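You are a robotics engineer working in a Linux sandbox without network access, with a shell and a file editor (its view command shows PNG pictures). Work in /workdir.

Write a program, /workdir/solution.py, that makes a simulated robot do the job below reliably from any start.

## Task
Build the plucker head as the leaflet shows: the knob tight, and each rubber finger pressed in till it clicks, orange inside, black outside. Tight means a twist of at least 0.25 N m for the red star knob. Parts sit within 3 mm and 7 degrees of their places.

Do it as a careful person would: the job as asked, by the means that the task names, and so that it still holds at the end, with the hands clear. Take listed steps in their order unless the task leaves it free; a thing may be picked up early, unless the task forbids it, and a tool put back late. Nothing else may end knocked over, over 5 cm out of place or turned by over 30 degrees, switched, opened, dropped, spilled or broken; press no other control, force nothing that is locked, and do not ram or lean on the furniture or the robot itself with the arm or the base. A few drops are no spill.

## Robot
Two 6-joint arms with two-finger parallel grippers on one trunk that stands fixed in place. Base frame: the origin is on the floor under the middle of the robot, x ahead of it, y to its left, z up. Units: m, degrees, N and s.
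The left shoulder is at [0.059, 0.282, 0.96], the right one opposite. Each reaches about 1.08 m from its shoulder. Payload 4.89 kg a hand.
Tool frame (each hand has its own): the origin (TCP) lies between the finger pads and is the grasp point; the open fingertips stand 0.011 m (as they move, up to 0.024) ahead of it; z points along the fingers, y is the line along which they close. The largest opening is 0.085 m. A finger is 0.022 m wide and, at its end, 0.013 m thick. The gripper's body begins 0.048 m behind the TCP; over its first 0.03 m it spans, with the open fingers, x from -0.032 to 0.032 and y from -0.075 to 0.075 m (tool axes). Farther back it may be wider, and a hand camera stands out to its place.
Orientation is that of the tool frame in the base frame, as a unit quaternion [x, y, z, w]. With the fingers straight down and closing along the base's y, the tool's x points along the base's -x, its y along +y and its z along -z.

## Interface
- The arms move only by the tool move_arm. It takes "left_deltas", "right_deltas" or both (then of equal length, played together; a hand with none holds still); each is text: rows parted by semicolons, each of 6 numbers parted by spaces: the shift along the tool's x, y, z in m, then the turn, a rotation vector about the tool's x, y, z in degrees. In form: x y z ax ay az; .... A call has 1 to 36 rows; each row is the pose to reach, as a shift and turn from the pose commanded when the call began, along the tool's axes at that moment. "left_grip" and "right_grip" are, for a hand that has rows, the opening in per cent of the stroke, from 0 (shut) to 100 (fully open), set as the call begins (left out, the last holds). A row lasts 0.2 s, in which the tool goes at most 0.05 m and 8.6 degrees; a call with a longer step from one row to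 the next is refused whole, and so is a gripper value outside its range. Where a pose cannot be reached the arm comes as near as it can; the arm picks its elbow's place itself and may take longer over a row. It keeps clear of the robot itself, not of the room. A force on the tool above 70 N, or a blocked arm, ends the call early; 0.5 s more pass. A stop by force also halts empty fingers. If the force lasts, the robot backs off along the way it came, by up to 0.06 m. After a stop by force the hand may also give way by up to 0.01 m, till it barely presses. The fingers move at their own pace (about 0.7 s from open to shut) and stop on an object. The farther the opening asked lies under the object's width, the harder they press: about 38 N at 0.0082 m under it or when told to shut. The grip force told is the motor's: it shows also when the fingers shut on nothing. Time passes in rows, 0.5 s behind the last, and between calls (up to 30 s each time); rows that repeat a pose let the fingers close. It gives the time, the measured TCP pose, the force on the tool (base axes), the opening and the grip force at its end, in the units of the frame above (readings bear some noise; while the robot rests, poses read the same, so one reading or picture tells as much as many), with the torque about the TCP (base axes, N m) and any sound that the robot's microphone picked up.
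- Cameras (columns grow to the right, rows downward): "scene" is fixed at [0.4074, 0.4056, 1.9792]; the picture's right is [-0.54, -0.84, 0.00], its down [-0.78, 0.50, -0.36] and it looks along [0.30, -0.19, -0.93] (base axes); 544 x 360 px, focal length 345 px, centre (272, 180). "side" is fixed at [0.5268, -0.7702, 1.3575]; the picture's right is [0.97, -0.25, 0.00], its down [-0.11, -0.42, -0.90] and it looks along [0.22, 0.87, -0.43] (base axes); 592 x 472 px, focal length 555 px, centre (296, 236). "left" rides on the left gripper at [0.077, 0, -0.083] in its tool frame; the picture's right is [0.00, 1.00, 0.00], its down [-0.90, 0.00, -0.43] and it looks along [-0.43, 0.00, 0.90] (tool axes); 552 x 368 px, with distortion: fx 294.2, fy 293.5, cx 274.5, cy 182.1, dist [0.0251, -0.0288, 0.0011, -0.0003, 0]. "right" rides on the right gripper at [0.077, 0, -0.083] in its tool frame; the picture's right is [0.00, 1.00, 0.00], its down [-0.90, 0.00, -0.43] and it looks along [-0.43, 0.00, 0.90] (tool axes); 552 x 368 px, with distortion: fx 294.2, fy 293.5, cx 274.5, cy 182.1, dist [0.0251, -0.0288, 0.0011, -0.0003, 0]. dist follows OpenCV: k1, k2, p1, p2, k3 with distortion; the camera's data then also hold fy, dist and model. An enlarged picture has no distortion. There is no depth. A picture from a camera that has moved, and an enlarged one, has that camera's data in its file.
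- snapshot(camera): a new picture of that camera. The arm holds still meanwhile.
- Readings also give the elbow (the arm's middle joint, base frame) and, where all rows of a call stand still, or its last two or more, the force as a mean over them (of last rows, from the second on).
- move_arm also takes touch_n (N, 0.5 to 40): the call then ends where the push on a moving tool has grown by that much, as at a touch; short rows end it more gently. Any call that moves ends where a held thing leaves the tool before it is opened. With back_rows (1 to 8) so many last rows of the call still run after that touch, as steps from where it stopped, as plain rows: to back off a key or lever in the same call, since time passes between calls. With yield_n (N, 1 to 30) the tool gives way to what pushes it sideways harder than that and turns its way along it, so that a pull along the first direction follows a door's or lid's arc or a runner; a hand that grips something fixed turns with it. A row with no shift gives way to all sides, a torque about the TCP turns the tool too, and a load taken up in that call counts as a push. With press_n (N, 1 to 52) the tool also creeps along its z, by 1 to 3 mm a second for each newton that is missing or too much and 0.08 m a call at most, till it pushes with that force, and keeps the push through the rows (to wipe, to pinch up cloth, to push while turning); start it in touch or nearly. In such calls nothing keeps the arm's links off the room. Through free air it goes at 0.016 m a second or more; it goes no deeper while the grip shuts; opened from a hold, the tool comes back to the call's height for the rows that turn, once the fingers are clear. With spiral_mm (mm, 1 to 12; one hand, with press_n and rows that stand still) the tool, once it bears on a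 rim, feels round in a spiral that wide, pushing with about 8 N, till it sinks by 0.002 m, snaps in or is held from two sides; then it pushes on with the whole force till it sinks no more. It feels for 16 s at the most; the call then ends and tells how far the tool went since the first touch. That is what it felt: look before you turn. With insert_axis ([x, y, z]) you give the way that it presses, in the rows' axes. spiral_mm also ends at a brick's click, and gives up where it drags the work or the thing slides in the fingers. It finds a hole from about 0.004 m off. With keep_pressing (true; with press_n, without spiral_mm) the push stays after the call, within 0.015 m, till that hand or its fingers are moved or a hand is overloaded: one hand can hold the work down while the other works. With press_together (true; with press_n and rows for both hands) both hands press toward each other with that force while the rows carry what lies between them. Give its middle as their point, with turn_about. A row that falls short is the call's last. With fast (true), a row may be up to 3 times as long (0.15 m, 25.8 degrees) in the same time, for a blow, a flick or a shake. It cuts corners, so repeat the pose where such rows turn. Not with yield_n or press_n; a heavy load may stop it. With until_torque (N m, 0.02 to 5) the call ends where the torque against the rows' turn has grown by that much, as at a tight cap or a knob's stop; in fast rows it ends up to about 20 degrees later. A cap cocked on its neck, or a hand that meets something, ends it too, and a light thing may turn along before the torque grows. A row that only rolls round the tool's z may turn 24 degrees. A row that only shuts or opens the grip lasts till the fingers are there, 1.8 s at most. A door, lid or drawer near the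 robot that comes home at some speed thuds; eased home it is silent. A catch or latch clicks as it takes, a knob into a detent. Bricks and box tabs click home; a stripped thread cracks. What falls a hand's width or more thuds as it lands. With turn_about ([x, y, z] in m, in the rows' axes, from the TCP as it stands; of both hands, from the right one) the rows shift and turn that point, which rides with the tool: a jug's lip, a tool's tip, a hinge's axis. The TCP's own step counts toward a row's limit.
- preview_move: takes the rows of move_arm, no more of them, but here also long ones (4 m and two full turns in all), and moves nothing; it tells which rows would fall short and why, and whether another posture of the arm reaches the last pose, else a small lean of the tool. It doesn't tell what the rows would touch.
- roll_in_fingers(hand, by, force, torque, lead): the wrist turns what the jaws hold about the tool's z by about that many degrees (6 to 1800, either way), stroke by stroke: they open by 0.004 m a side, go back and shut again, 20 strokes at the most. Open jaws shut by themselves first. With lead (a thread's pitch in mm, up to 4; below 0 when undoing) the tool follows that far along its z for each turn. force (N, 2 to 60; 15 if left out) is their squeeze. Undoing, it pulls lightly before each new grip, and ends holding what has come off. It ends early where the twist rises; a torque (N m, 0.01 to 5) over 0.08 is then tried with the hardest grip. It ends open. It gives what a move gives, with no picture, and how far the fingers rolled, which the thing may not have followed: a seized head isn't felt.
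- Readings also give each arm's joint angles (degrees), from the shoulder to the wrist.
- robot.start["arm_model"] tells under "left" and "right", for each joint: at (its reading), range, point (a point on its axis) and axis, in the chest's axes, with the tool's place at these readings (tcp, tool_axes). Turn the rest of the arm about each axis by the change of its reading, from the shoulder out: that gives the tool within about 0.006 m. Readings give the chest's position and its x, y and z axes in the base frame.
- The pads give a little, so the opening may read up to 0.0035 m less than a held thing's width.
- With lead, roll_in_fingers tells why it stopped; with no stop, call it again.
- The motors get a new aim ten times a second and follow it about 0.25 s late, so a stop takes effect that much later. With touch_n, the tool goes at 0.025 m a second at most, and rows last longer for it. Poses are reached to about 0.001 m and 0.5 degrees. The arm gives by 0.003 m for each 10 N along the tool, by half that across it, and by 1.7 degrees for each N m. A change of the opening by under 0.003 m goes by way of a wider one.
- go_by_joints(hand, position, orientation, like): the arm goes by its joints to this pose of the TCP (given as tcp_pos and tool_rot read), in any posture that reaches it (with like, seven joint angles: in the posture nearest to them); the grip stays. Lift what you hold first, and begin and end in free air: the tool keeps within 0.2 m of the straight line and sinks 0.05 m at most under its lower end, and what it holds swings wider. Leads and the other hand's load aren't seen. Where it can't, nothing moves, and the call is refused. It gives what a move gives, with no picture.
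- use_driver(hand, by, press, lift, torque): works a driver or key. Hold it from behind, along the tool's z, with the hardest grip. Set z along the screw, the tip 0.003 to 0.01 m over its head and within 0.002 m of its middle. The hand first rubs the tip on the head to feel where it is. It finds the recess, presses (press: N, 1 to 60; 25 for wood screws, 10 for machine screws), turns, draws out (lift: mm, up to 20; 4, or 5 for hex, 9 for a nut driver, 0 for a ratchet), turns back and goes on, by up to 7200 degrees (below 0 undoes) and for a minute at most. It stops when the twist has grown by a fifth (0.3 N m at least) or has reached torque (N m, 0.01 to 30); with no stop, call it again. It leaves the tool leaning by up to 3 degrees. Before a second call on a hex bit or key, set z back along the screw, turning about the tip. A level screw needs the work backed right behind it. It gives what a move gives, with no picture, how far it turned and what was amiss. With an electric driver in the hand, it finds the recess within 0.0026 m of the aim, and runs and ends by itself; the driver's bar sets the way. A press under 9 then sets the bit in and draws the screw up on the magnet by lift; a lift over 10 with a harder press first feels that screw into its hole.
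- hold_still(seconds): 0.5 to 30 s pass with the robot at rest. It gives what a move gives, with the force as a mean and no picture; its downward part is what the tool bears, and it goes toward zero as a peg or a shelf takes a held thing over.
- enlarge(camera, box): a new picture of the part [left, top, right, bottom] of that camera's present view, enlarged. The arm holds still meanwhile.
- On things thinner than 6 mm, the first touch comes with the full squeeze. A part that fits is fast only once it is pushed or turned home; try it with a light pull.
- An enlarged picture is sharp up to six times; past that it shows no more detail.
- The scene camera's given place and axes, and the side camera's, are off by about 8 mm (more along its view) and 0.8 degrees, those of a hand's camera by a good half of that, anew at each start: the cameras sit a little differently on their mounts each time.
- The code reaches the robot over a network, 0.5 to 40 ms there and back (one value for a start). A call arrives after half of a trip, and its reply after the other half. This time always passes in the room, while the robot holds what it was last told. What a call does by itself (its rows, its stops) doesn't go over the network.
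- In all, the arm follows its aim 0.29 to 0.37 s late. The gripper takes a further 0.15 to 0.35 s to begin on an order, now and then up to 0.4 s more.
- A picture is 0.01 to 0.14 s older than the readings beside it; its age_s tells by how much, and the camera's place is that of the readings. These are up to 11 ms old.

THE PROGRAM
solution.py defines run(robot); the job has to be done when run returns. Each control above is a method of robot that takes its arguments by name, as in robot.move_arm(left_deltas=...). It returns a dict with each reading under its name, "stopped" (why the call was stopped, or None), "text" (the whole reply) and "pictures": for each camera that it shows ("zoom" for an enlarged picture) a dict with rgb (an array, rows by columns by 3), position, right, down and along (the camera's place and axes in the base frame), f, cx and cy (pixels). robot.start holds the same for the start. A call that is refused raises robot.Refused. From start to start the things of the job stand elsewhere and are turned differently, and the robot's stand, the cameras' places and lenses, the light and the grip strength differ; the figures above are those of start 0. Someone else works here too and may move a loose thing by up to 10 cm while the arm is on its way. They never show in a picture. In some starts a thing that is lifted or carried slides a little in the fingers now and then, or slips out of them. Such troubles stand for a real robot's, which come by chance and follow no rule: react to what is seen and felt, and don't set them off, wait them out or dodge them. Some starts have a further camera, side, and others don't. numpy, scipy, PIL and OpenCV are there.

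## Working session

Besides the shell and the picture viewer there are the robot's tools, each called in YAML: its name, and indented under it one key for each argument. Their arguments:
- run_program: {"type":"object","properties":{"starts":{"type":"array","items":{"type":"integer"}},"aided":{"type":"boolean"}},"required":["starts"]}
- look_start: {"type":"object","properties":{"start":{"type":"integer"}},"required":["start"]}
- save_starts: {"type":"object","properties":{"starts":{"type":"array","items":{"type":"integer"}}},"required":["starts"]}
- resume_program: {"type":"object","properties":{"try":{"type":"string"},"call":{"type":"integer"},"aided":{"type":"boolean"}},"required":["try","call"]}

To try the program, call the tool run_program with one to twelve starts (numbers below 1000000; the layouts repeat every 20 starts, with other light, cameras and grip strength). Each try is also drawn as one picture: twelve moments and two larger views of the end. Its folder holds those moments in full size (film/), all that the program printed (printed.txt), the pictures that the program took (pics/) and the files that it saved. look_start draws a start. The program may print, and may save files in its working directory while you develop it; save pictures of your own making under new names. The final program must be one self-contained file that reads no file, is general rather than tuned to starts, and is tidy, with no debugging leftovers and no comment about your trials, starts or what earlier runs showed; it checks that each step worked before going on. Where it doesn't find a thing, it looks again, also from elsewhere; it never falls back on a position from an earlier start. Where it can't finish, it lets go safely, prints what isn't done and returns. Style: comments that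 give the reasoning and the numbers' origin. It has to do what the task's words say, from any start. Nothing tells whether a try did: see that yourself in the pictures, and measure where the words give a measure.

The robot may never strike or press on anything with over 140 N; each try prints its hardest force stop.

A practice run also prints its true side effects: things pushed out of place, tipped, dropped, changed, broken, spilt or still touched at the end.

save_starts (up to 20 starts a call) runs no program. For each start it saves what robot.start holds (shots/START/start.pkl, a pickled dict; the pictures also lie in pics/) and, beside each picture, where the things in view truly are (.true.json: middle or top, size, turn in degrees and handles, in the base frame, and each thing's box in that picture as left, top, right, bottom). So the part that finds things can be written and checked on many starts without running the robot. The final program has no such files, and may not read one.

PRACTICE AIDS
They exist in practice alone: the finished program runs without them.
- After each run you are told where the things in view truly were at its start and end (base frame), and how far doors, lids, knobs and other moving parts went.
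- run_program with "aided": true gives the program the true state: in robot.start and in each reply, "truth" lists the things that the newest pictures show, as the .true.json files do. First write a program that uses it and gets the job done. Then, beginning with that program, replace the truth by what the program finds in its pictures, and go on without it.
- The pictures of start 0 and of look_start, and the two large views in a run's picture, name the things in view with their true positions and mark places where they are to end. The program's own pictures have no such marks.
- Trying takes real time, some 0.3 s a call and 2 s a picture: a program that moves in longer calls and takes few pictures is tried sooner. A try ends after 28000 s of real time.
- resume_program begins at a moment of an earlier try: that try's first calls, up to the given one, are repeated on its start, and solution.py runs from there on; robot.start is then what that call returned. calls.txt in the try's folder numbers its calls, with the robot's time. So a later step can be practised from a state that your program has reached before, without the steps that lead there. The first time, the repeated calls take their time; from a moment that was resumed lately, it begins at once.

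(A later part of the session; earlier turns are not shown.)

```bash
        cost = np.maximum(arm.strain(p, R), arm.strain(p + rise * UP, R))
        cost[p[:, 2] - hang(R, hand_boxes(width)[6:]) < TABLE + 0.028] = np.inf     # the rack is 18 mm high
        good = np.isfinite(cost)
        if good.any():
            gap = clearance(p[good], R[good], width + SPARE, balls)
            cost[good] += (np.maximum(10 * MM - gap, 0) / (3 * MM)) ** 2 + 30 * (gap < 0.5 * MM)
        return cost

    def top_costs(self, arm, part, balls):
        """The poses that hold the part by its top, and their costs, by pitch and spin."""
        pitches = PITCHES if part.kind in FINGERS else PITCHES[:2]
        p, R = holds(part, pitches)
        cost = self.costs(arm, p, R, GRIPS[part.kind][0], balls, self.ceiling - part.p[2])
        cost = cost.reshape(len(pitches), -1) + (pitches[:, None] / (20 if part.kind in FINGERS else 3)) ** 2 / 2
        return p.reshape(*cost.shape, 3), R.reshape(*cost.shape, 3, 3), cost

    def top_grasp(self, arm, part, pitch):
        p, R, cost = self.top_costs(arm, part, self.obstacles(without=part))
        best = pitch, cost[pitch].argmin()
        return cost[best], p[best], R[best]

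    def shank_grasp(self, arm, finger, more=()):
        p, R, cost = shank_holds(finger)
        cost = cost + self.costs(arm, p, R, SHANK_WIDTH, self.obstacles(finger, more), self.ceiling - TABLE)
        return cost.min(), p[cost.argmin()], R[cost.argmin()]

    def delivery(self, arm, goal, spin=None):
        """The tool pose that puts the held part at the goal, and the spin that it was chosen with."""
        if goal.kind == "plate":        # the square drive leaves four ways
            R = goal.R @ SPINS[::6] @ arm.held.R.T
        else:
            x = unit(np.cross([0, 1, 0], arm.held.axis))
            R = SPINS @ np.array([-x, np.cross(arm.held.axis, -x), arm.held.axis])
        p = goal.p - R @ arm.held.p
        if spin is None:
            on_hub = goal.kind in STACK and np.linalg.norm((goal.p - self.parts["hub"].p)[:2]) < 0.01
            balls = np.vstack([np.zeros((0, 4))] + [balls_of(f) for f in self.fingers]) if on_hub else self.obstacles()
            cost = self.costs(arm, p, R, GRIPS[goal.kind][0], balls, self.ceiling - goal.p[2])
            spin = cost.argmin()
            note("delivery", arm.side, goal, "cost", round(cost[spin], 1), "spin", spin)  #DEV
            if not np.isfinite(cost[spin]):
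                raise Mishap(f"the {arm.side} arm cannot reach the place of the {goal.kind} part")
        return p[spin], R[spin], spin

    # ---- picking up and setting down ---------------------------------------------------------
    def pick(self, arm, part, grasp, width):
        """Takes the part with the pose that grasp() gives for it, after a last look from just over it."""
        self.park(self.other(arm))
        standing = part.kind in FINGERS and part.tilt < UPRIGHT
        _, p, R = grasp()
        above = max(part.at(np.array([0, HEIGHT[part.kind]]))[:, 2].max() if standing else 0, part.middle[2] + 0.03)
        over = np.r_[p[:2], above + 12 * MM + hang(R, hand_boxes(width + SPARE)[:2])]
        arm.travel(over, R, self.ceiling, width + SPARE)
        view, before = arm.look(part.middle, RADIUS.get(part.kind, 45 * MM) + 15 * MM), part.copy()
        share = fit(part, [view], 5 * MM, (4, 4, 1, 0.5, 0.5, 0.5) if standing else (3, 3, 1, 2, 2, 3))
        note("last look", arm.side, part, round(share, 2), (part.middle - before.middle) * 1e3, "cost", round(_, 1))  #DEV
        show(view, [part])  #DEV
        if share < 0.45:
            raise Mishap(f"the {part.kind} part is not where it was seen")
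        spin = part.R @ before.R.T
        p, R = part.p + spin @ (p - before.p), spin @ R
        arm.settle(np.r_[p[:2], arm.p[2]], R)
        if arm.move((p, R), step=8 * MM, touch=6) and arm.p[2] > p[2] + 3.5 * MM:
            raise Mishap(f"the jaws met something beside the {part.kind} part")
        arm.set_jaws(0)
        if abs(arm.opening - width) > 5 * MM:
            raise Mishap(f"the jaws missed the {part.kind} part")
        arm.take(part)
        arm.held.p[1] -= arm.held.at(GRIPS[part.kind][1] if width != SHANK_WIDTH else 30 * MM)[1]   # now centred
        self.parts.pop(part.kind, None)
        self.fingers = [finger for finger in self.fingers if finger is not part]
        if part.tilt < 3 and part.p[2] < TABLE + 9 * MM:
            self.spots.append(part.copy())
        # 18 mm up frees a finger from the rack, and leaves room to draw it from under the plate's rim.
        lifted = arm.p + 18 * MM * UP
        if "plate" in self.mounted and part.p[2] < self.parts["plate"].p[2] - 0.02:
            balls = balls_of(part)
            out = (balls[:, :3] - self.parts["plate"].p) * [1, 1, 0]
            under = RADIUS["plate"] + 8 * MM + balls[:, 3] - np.linalg.norm(out, axis=1)
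            arm.move((lifted, R), (lifted + unit(out.mean(0)) * max(under.max(), 0), R), step=10 * MM)
        else:
            arm.move((lifted, R), step=10 * MM)

    def hover(self, arm, goal, height, spin):
        """Brings the held part to that height over its goal, allowing for how it now sits in the jaws."""
        p, R, _ = self.delivery(arm, goal, spin)
        arm.settle(p + height * UP, R)

    def carry(self, arm, goal):
        """Carries the held part to the ceiling over its goal and measures it there; returns the spin."""
        p, R, spin = self.delivery(arm, goal)
        arm.travel(p + (self.ceiling - goal.p[2]) * UP, R, self.ceiling)
        arm.measure_load()
        self.hover(arm, goal, self.ceiling - goal.p[2] - 5 * MM, spin)
        return spin

    def release(self, arm):
        arm.set_jaws(arm.opening + 12 * MM)
        arm.move((np.r_[arm.p[:2], max(arm.p[2], self.ceiling + arm.hang(arm.R))], arm.R))

    # ---- steps 2 to 5: the stack on the hub --------------------------------------------------
    def seat_of(self, kind):
        hub = self.parts["hub"]
        return Part(kind, hub.at(STACK[kind][1]), hub.R)

    def is_seated(self, part):
        off = part.p - self.seat_of(part.kind).p
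        low = -(STACK["knob"][1] - KNOB_HOME) if part.kind == "knob" else 0
        return np.hypot(*off[:2]) < 3 * MM and low - 2.5 * MM < off[2] < 2.5 * MM and part.tilt < 6

    def mount(self, kind):
        part = self.parts[kind] if kind in self.parts and self.views else self.find(kind)
        if not self.is_seated(part):
            goal = self.seat_of(kind)
            options = [(self.top_grasp(arm, part, pitch)[0] + self.top_costs(arm, goal, np.zeros((0, 4)))[2][pitch].min()
                        + 10 * (not arm.calibrated), arm, pitch) for arm in self.arms for pitch in (0, 1)]
            cost, arm, pitch = min(options, key=lambda option: option[0])
            if not np.isfinite(cost):
                raise Mishap(f"the {kind} is out of reach")
            if not arm.calibrated and not self.calibrate(arm, self.parts["plate"], known=True):
                raise Mishap(f"the {arm.side} camera could not be calibrated")
            self.pick(arm, part, lambda: self.top_grasp(arm, part, pitch), GRIPS[kind][0])
            spin = self.carry(arm, goal)
            for radius in (3, 5):
                self.hover(arm, goal, STACK[kind][0] - STACK[kind][1] + 4 * MM, spin)
                arm.feel_in(10, radius)
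                note("fed", arm.load(), (arm.load().p - goal.p) * 1e3)  #DEV
                if arm.load().p[2] < goal.p[2] + 3.5 * MM:
                    break
                arm.move((arm.p + 4 * MM * UP, arm.R))
                arm.measure_load()
            else:
                raise Mishap(f"the {kind} does not go onto the hub")
            part = arm.load()
            self.release(arm)
            if self.inspect(part, arm) < 0.6 or not self.is_seated(part):
                raise Mishap(f"the {kind} is not on its seat")
        self.parts[kind] = part
        self.mounted.append(kind)

    def tighten(self):
        arm, knob = self.left, self.parts["knob"]
        self.park(self.right)
        p, R = holds(Part("knob", knob.p, np.eye(3)), [0])
        best = arm.strain(p, R).argmin()
        arm.travel(p[best] + 0.025 * UP, R[best], self.ceiling, GRIPS["knob"][0] + SPARE)
        arm.settle(p[best], R[best])
        for _ in range(3):
            arm.read(self.robot.roll_in_fingers(hand=arm.side, by=1800, force=20, torque=KNOB_TORQUE, lead=THREAD_PITCH))
            trace(arm, 0, "roll")  #DEV
            if "twist" in arm.reply["text"]:
                break
        self.release(arm)
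        self.inspect(knob, arm)
        self.tight = True

    # ---- steps 6 and 7: the fingers ----------------------------------------------------------
    def free_holes(self, colour):
        plate = self.parts["plate"]
        holes = [Part(colour, plate.at(HEIGHT["plate"] - STUB) + plate.R @ middle) for middle in hole_middles(colour)]
        return [hole for hole in holes if all(np.linalg.norm(hole.p - finger.p) > 0.01 for finger in self.seated)]

    def insert(self, arm, hole):
        spin = self.carry(arm, hole)
        for newtons, radius in ((20, 3), (26, 5), (32, 7)):
            self.hover(arm, hole, STUB + 8 * MM, spin)
            arm.measure_load()
            self.hover(arm, hole, STUB + 4 * MM, spin)
            arm.feel_in(newtons, radius)
            note("fed", arm.load(), (arm.load().p - hole.p) * 1e3)  #DEV
            if arm.heard("snap", "click"):
                self.seated.append(hole)
                return self.release(arm)
        raise Mishap(f"the {hole.kind} finger does not click in")

    def hand_over(self, giver, taker, pitch):
        """Passes a finger that is held by its shank to the other hand, which takes it by its top."""
        giver.move((np.r_[giver.p[:2], self.ceiling + giver.hang(giver.R)], giver.R))
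        giver.measure_load()
        hub = self.parts["hub"].p
        corners = hand_boxes(SHANK_WIDTH)[:, CORNERS, range(3)].reshape(-1, 3)
        options = []
        for x, y in ((hub[0] - 0.08, -0.05), (0.66, 0.0)):      # over the bench if both arms reach there
            for rise in (35, 50, 65, 80):
                for bearing in (60, 90, 120):
                    axis = np.cos(np.radians(rise)) * bearings(bearing * taker.sign) + np.sin(np.radians(rise)) * UP
                    middle = np.array([x, y, self.ceiling + 0.085])
                    finger = Part(giver.held.kind, middle - axis * 0.045, swing(UP, axis))
                    R = finger.R @ SPINS @ giver.held.R.T
                    p = finger.p - R @ giver.held.p
                    giving = giver.strain(p, R) + 99 * (p[:, 2] - giver.hang(R) < self.ceiling)
                    q, Q = holds(finger, [pitch])
                    taking = np.maximum(taker.strain(q, Q), taker.strain(q + axis * 0.06, Q))
                    # Each hand is to come from its own side, which keeps the wrists apart.
                    giving += 20 * np.maximum(0.3 + R[:, 1, 2] * giver.sign, 0)
                    k = giving.argmin()
                    balls = np.c_[p[k] + corners @ R[k].T, np.zeros(len(corners))]
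                    taking += (np.maximum(25 * MM - clearance(q, Q, GRIPS[finger.kind][0] + SPARE, balls), 0) / (5 * MM)) ** 2
                    j = taking.argmin()
                    options.append((giving[k] + taking[j] + 3 * (y == 0), p[k], R[k], (q[j] - p[k]) @ R[k], R[k].T @ Q[j]))
        cost, p, R, grip_p, grip_R = min(options, key=lambda option: option[0])
        note("handover cost", round(cost, 1), p, R[:, 2], R @ giver.held.axis)  #DEV
        if not np.isfinite(cost):
            raise Mishap("the hands cannot meet")
        giver.travel(p, R, self.ceiling)
        before = giver.held
        giver.measure_load()
        spin = giver.held.R @ before.R.T            # the planned hold follows any slide of the finger
        q, Q = giver.p + giver.R @ (giver.held.p + spin @ (grip_p - before.p)), giver.R @ spin @ grip_R
        finger, width = giver.load(), GRIPS[giver.held.kind][0]
        taker.travel(q + finger.axis * 0.06, Q, self.ceiling, width + SPARE)
        taker.settle(q + finger.axis * 0.04, Q)
        show(taker.look(finger.middle, 0.07), [finger])  #DEV
        if taker.move((q, Q), step=8 * MM, touch=6):
            raise Mishap("the hands met")
        taker.set_jaws(0)
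        if abs(taker.opening - width) > 4 * MM:
            raise Mishap("the second hand missed the finger")
        taker.take(finger)
        giver.set_jaws(SHANK_WIDTH + 20 * MM)
        giver.move((giver.p - giver.R[:, 2] * 0.08, giver.R))
        self.park(giver)

    def choose(self, colour):
        """The next finger of that colour, its hole, the arm that inserts it and that hand's pitch.

        Fingers are shared out over the holes at the least total cost, rated as if all other holes
        were full. The pair that would then be hardest goes first, while there is still room."""
        holes = self.free_holes(colour)
        full = holes + (self.free_holes("black") if colour == "black" else [])
        fingers = sorted((finger for finger in self.fingers if finger.kind == colour),
                         key=lambda finger: (finger.tilt > UPRIGHT, -finger.share))[:len(holes)]
        if not fingers:
            return None
        placing = np.array([[self.top_costs(arm, hole, self.obstacles(more=[h for h in holes if h is not hole]))[2].min(1)
                             for arm in self.arms] for hole in holes])
        taking = []
        for finger in fingers:
            if finger.tilt < UPRIGHT:
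                balls = self.obstacles(finger, holes)
                taking.append([self.top_costs(arm, finger, balls)[2].min(1) for arm in self.arms])
            else:       # picked up by one arm and inserted by the other
                taking.append([np.full(len(PITCHES), self.shank_grasp(self.other(arm), finger, holes)[0])
                               for arm in self.arms])
        total = np.minimum(np.array(taking)[:, None] + placing[None], 500)     # finger, hole, arm, pitch
        least = total.min((2, 3))
        pairs = list(zip(*optimize.linear_sum_assignment(least)))
        note("pairs", [(int(f), int(h), round(float(least[f, h]), 1)) for f, h in pairs])  #DEV
        f, h = max(pairs, key=lambda pair: least[pair] * (least[pair] < 500))
        arm, pitch = np.unravel_index(total[f, h].argmin(), total[f, h].shape)
        return fingers[f], holes[h], self.arms[arm], pitch

    def fit_finger(self, colour):
        if not self.views or not any(finger.kind == colour for finger in self.fingers):
            self.find_fingers(self.arms)
        choice = self.choose(colour)
        if choice is None:
            raise Mishap(f"no {colour} finger is to be seen")
        finger, hole, arm, pitch = choice
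        note("CHOICE", finger, "->", hole, arm.side, PITCHES[pitch])  #DEV
        if finger.tilt < UPRIGHT:
            self.pick(arm, finger, lambda: self.top_grasp(arm, finger, pitch), GRIPS[colour][0])
        else:
            giver = self.other(arm)
            if self.inspect(finger, giver) < 0.6:
                self.fingers.remove(finger)
                return
            self.pick(giver, finger, lambda: self.shank_grasp(giver, finger), SHANK_WIDTH)
            self.hand_over(giver, arm, PITCHES[pitch])
        self.insert(arm, hole)

    # ---- the whole ---------------------------------------------------------------------------
    def prepare(self):
        self.find("plate")
        self.find("hub")
        self.find_tray_rim()
        self.find_fingers([])

    def retry(self, step, *arguments, tries=4):
        for _ in range(tries):
            try:
                return step(*arguments)
            except Mishap as mishap:
                print(mishap)
                note("MISHAP", mishap)  #DEV
                for arm in self.arms:
                    if arm.held is None:
                        arm.set_jaws(arm.opening + 10 * MM)
                    else:
                        raise
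                self.views = []
        raise Mishap("gave up")

    def build(self):
        self.retry(self.prepare)
        for kind in STACK:
            self.retry(self.mount, kind)
        self.retry(self.tighten)
        self.inspect(self.parts["plate"], self.left)
        self.calibrate(self.right, self.parts["plate"], known=True)
        self.views = []
        for colour in FINGERS:
            while self.free_holes(colour):
                self.retry(self.fit_finger, colour)


def run(robot):
    job = Job(robot)
    DEV["job"] = job  #DEV
    try:
        job.build()
    except Mishap as mishap:
        print("not done:", mishap)
    finally:  #DEV
        finish()  #DEV
    for arm in job.arms:
        job.park(arm)
E
cat > z_dev.py <<'E'
#DEVBEGIN
import pickle as _pickle, time as _time
from PIL import Image as _Image
DEV = dict(n=0, t=0.0, pics=[])
np.set_printoptions(precision=2, suppress=True, linewidth=200)
Part.__repr__ = lambda s: "%s %s tilt %.1f yaw %.1f" % (s.kind, np.round(s.p * 1e3, 1), s.tilt, np.degrees(np.arctan2(s.R[1, 0], s.R[0, 0]) if s.tilt < 20 else np.arctan2(s.axis[1], s.axis[0])))
def note(*a):
    open("log.txt", "a").write("%6.1f " % DEV["t"] + " ".join(("%.2f" % x) if isinstance(x, float) else str(x) for x in a) + "\n")
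def trace(arm, n, options):
    r = arm.reply; DEV["t"] = r["time_s"]; DEV["n"] += 1
    extra = [l for l in r["text"].split("\n") if l and not l.startswith(("left_", "right_", "time_s", "chest ")) and "joints allow" not in l]
    open("log.txt", "a").write("%6.1f    . %s n=%d %s p=%s F=%s T=%s o=%.1f %s %s\n" % (r["time_s"], arm.side[0], n, options or "", np.round(arm.p * 1e3, 1), np.round(arm.force, 1), r[arm.side + "_torque"], arm.opening * 1e3, r["stopped"] or "", extra or ""))
def keep(view, arm, picture):
    view.index = len(DEV["pics"])
    DEV["pics"].append((arm.side, {k: v for k, v in picture.items() if k != "rgb"}, arm.p, arm.R, arm.opening, arm.camera_error.copy(), arm.held and (arm.held.kind, arm.held.p.copy(), arm.held.R.copy()), DEV["t"]))
def show(v, parts):
    im = (255 * (v.rgb / 255) ** 0.75 * (0.7 + 0.3 * v.clear[..., None])).astype(np.uint8).copy()
    for p in parts:
        P, N, d = v.edges(p, 0.0016)
        for u, x in zip(v.project(P), d):
            cv2.circle(im, tuple(np.rint(u * 16).astype(int)), 16, (0, 255, 0) if abs(x) < 0.0008 else (255, 0, 255), -1, cv2.LINE_AA, 4)
    _Image.fromarray(im).save("v%03d_%04d.jpg" % (v.index, DEV["t"]), quality=85)
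def finish():
    _pickle.dump(DEV["pics"], open("views.pkl", "wb"))
#DEVEND
E
python3 - <<'E'
import re
s=open('a_shapes.py').read()
s=s.replace("from scipy import ndimage, signal","from scipy import ndimage, optimize, signal")
s=s.replace("""        self.kind, self.p, self.R = kind, np.array(p, float), np.array(R)
""","""        self.kind, self.p, self.R = kind, np.array(p, float), np.array(R)
        self.share = 0.0                # of its outline that was seen when it was found
""")
open('a_shapes.py','w').write(s)
s=open('b_vision.py').read()
s=s.replace("orange=(34, 14))","orange=(34, 14), tray=(140, 30))")
s=s.replace("            finger.share = max(shares)  #DEV\n            if max(shares) > 0.4","            finger.share = max(shares)\n            if finger.share > 0.45")
open('b_vision.py','w').write(s)
E
cat > /workdir/build.py <<'E'
import glob,sys,re
final=len(sys.argv)>1 and sys.argv[1]=='final'
s=''.join(open(f).read() for f in sorted(glob.glob('/workdir/src/[a-z]_*.py')))
if final:
    s=re.sub(r'#DEVBEGIN.*?#DEVEND\n','',s,flags=re.S)
    s=''.join(l for l in s.splitlines(True) if not l.rstrip().endswith('#DEV'))
compile(s,'solution.py','exec');open('/workdir/solution.py','w').write(s);print(len(s.splitlines()),'lines')
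E
cd /workdir; python3 build.py; python3 -c "
import pickle
for n in range(20):
    s=pickle.load(open(f'shots/{n}/start.pkl','rb'));p=s['pictures']['left'];print(n,s['chest position'],p['rgb'].shape,round(p['f']),s['left_tcp_pos'],s['right_tcp_pos'],list(s['pictures']))
"; grep -n "roll\|twist" runs/0*/log.txt runs/0*/printed.txt | cut -c1-600 | head
```

```text
1243 lines
0 [0.0, 0.0001, 0.9601] (368, 552, 3) 294 [0.4839, 0.2826, 1.2102] [0.5354, -0.1662, 1.186] ['scene', 'right', 'left', 'side']
1 [0.0001, 0.0001, 0.9601] (368, 552, 3) 294 [0.5392, 0.1531, 1.1301] [0.5199, -0.2091, 1.1575] ['scene', 'right', 'left', 'side']
2 [-0.0, -0.0001, 0.96] (368, 552, 3) 294 [0.5177, 0.2149, 1.1727] [0.5288, -0.1856, 1.1367] ['scene', 'right', 'left', 'side']
3 [0.0001, 0.0001, 0.9601] (368, 552, 3) 294 [0.3881, 0.0081, 1.2204] [0.539, -0.3828, 1.205] ['scene', 'right', 'left', 'side']
4 [-0.0001, -0.0001, 0.9601] (368, 552, 3) 294 [0.5745, 0.165, 1.1421] [0.5004, -0.2528, 1.2319] ['scene', 'right', 'left', 'side']
5 [-0.0001, 0.0002, 0.9599] (368, 552, 3) 294 [0.4455, 0.1629, 1.2328] [0.5662, -0.3478, 1.1407] ['scene', 'right', 'left', 'side']
6 [0.0002, -0.0002, 0.96] (368, 552, 3) 294 [0.46, 0.1155, 1.1951] [0.5135, -0.2244, 1.1863] ['scene', 'right', 'left', 'side']
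7 [-0.0, -0.0, 0.96] (368, 552, 3) 294 [0.5206, 0.2085, 1.1532] [0.4867, -0.278, 1.1748] ['scene', 'right', 'left', 'side']
8 [-0.0001, -0.0, 0.9601] (368, 552, 3) 294 [0.4635, 0.0999, 1.1859] [0.5586, -0.39, 1.2042] ['scene', 'right', 'left', 'side']
9 [-0.0, 0.0001, 0.9599] (368, 552, 3) 294 [0.5402, 0.1502, 1.1445] [0.4805, -0.289, 1.2122] ['scene', 'right', 'left', 'side']
10 [0.0, -0.0001, 0.9601] (368, 552, 3) 294 [0.4697, 0.0666, 1.1346] [0.5312, -0.3983, 1.2222] ['scene', 'right', 'left', 'side']
11 [-0.0, 0.0, 0.96] (368, 552, 3) 294 [0.5667, 0.3037, 1.1261] [0.5089, -0.2348, 1.1401] ['scene', 'right', 'left', 'side']
12 [-0.0, -0.0, 0.96] (368, 552, 3) 294 [0.5415, 0.1448, 1.1685] [0.5134, -0.2248, 1.1551] ['scene', 'right', 'left', 'side']
13 [0.0001, -0.0, 0.96] (368, 552, 3) 294 [0.5013, 0.2509, 1.1903] [0.5915, -0.2187, 1.143] ['scene', 'right', 'left', 'side']
14 [-0.0001, -0.0001, 0.96] (368, 552, 3) 294 [0.4495, 0.1507, 1.2226] [0.4451, -0.1645, 1.2135] ['scene', 'right', 'left', 'side']
15 [-0.0002, 0.0, 0.96] (368, 552, 3) 294 [0.4491, 0.1526, 1.2062] [0.5921, -0.3908, 1.1674] ['scene', 'right', 'left', 'side']
16 [0.0, 0.0, 0.9599] (368, 552, 3) 294 [0.5168, 0.2168, 1.1603] [0.504, -0.2449, 1.2059] ['scene', 'right', 'left', 'side']
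17 [0.0002, -0.0001, 0.9598] (368, 552, 3) 294 [0.5416, 0.2945, 1.1466] [0.5218, -0.2051, 1.1821] ['scene', 'right', 'left', 'side']
18 [-0.0, 0.0001, 0.96] (368, 552, 3) 294 [0.5272, 0.19, 1.1713] [0.5298, -0.2741, 1.1639] ['scene', 'right', 'left', 'side']
19 [-0.0, 0.0, 0.9601] (368, 552, 3) 294 [0.4524, 0.1429, 1.2044] [0.5927, -0.386, 1.1726] ['scene', 'right', 'left', 'side']
runs/009_start1/log.txt:10:roll_in_fingers 150.0 [0.7301 0.0729 0.9645] [1.  0.3 0.2] F [0.0, -0.1, 0.2] T [0.0, 0.04, 0.0] o 0.0622 0.1 ['fingers rolled: 720.0', 'strokes: 6']
runs/009_start1/log.txt:11:roll_in_fingers 218.8 [0.7301 0.0734 0.9612] [-4.0e-01 -1.0e-01 -1.7e+02] F [-0.1, 0.1, -0.2] T [0.0, 0.03, 0.0] o 0.0615 0.0 ['fingers rolled: 1070.0', 'strokes: 7']
runs/010_start1/log.txt:14:fingers rolled: 0.0
runs/010_start1/log.txt:19:twist 119.6 [0.6632 0.2169 0.8877] [  0.   -0.1 -30. ] F [-0.5, 0.6, -0.2] T [0.01, 0.0, 0.02] o 0.0 25.5 []
runs/010_start1/log.txt:21:twist 121.6 [0.6632 0.2169 0.8878] [  0.   -0.1 -32. ] F [0.1, -0.2, -0.7] T [0.05, 0.03, -0.01] o 0.0 25.0 []
```

run_program:
  starts: [41]

```text
start 41: the program ran to its end; ended at 346 s after 257 calls; force stops 0; side effects: none; picture: runs/014_start41/film.png
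truly, at the start (base frame, m): plucker hub middle [0.73, 0.073, 0.891], turned -93.0 degrees; blue seal ring middle [0.687, 0.46, 0.85], turned -90.0 degrees; white finger plate middle [0.832, 0.375, 0.859], turned -70.0 degrees; brass washer middle [0.628, 0.368, 0.844], turned -127.0 degrees; red star knob middle [0.653, 0.226, 0.853], turned -38.0 degrees; black rubber finger middle [0.858, -0.017, 0.888], turned 137.0 degrees; black rubber finger middle [0.637, -0.243, 0.888], turned -113.0 degrees; black rubber finger middle [0.642, -0.347, 0.888], turned -161.0 degrees; black rubber finger middle [0.785, -0.369, 0.888], turned -24.0 degrees; black rubber finger middle [0.762, -0.31, 0.894], turned -90.0 degrees; black rubber finger middle [0.632, -0.079, 0.888], turned 79.0 degrees; black rubber finger middle [0.824, -0.19, 0.894], turned -90.0 degrees; black rubber finger middle [0.709, -0.076, 0.888], turned 6.0 degrees; orange rubber finger middle [0.835, -0.386, 0.888], turned -86.0 degrees; orange rubber finger middle [0.772, -0.075, 0.888], turned -137.0 degrees; orange rubber finger middle [0.762, -0.25, 0.894], turned -90.0 degrees
truly, at the end (base frame, m): plucker hub middle [0.73, 0.073, 0.891], turned -93.0 degrees; blue seal ring middle [0.729, 0.073, 0.882], turned -137.0 degrees; white finger plate middle [0.73, 0.073, 0.904], turned -93.0 degrees; brass washer middle [0.702, 0.273, 0.844], turned -3.0 degrees; red star knob middle [0.639, 0.199, 0.85], turned -89.0 degrees; black rubber finger middle [0.854, -0.072, 0.859], turned -175.0 degrees; black rubber finger middle [0.637, -0.243, 0.888], turned -113.0 degrees; black rubber finger middle [0.642, -0.347, 0.888], turned -161.0 degrees; black rubber finger middle [0.785, -0.369, 0.888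], turned -24.0 degrees; black rubber finger middle [0.762, -0.31, 0.894], turned -90.0 degrees; black rubber finger middle [0.632, -0.079, 0.888], turned 79.0 degrees; black rubber finger middle [0.824, -0.19, 0.894], turned -90.0 degrees; black rubber finger middle [0.709, -0.076, 0.888], turned 6.0 degrees; orange rubber finger middle [0.835, -0.386, 0.888], turned -86.0 degrees; orange rubber finger middle [0.772, -0.075, 0.888], turned -137.0 degrees; orange rubber finger middle [0.762, -0.25, 0.894], turned -90.0 degrees
the washer part left the left hand
the washer is nowhere to be seen
the washer is nowhere to be seen
the jaws met something beside the washer part
not done: gave up
```

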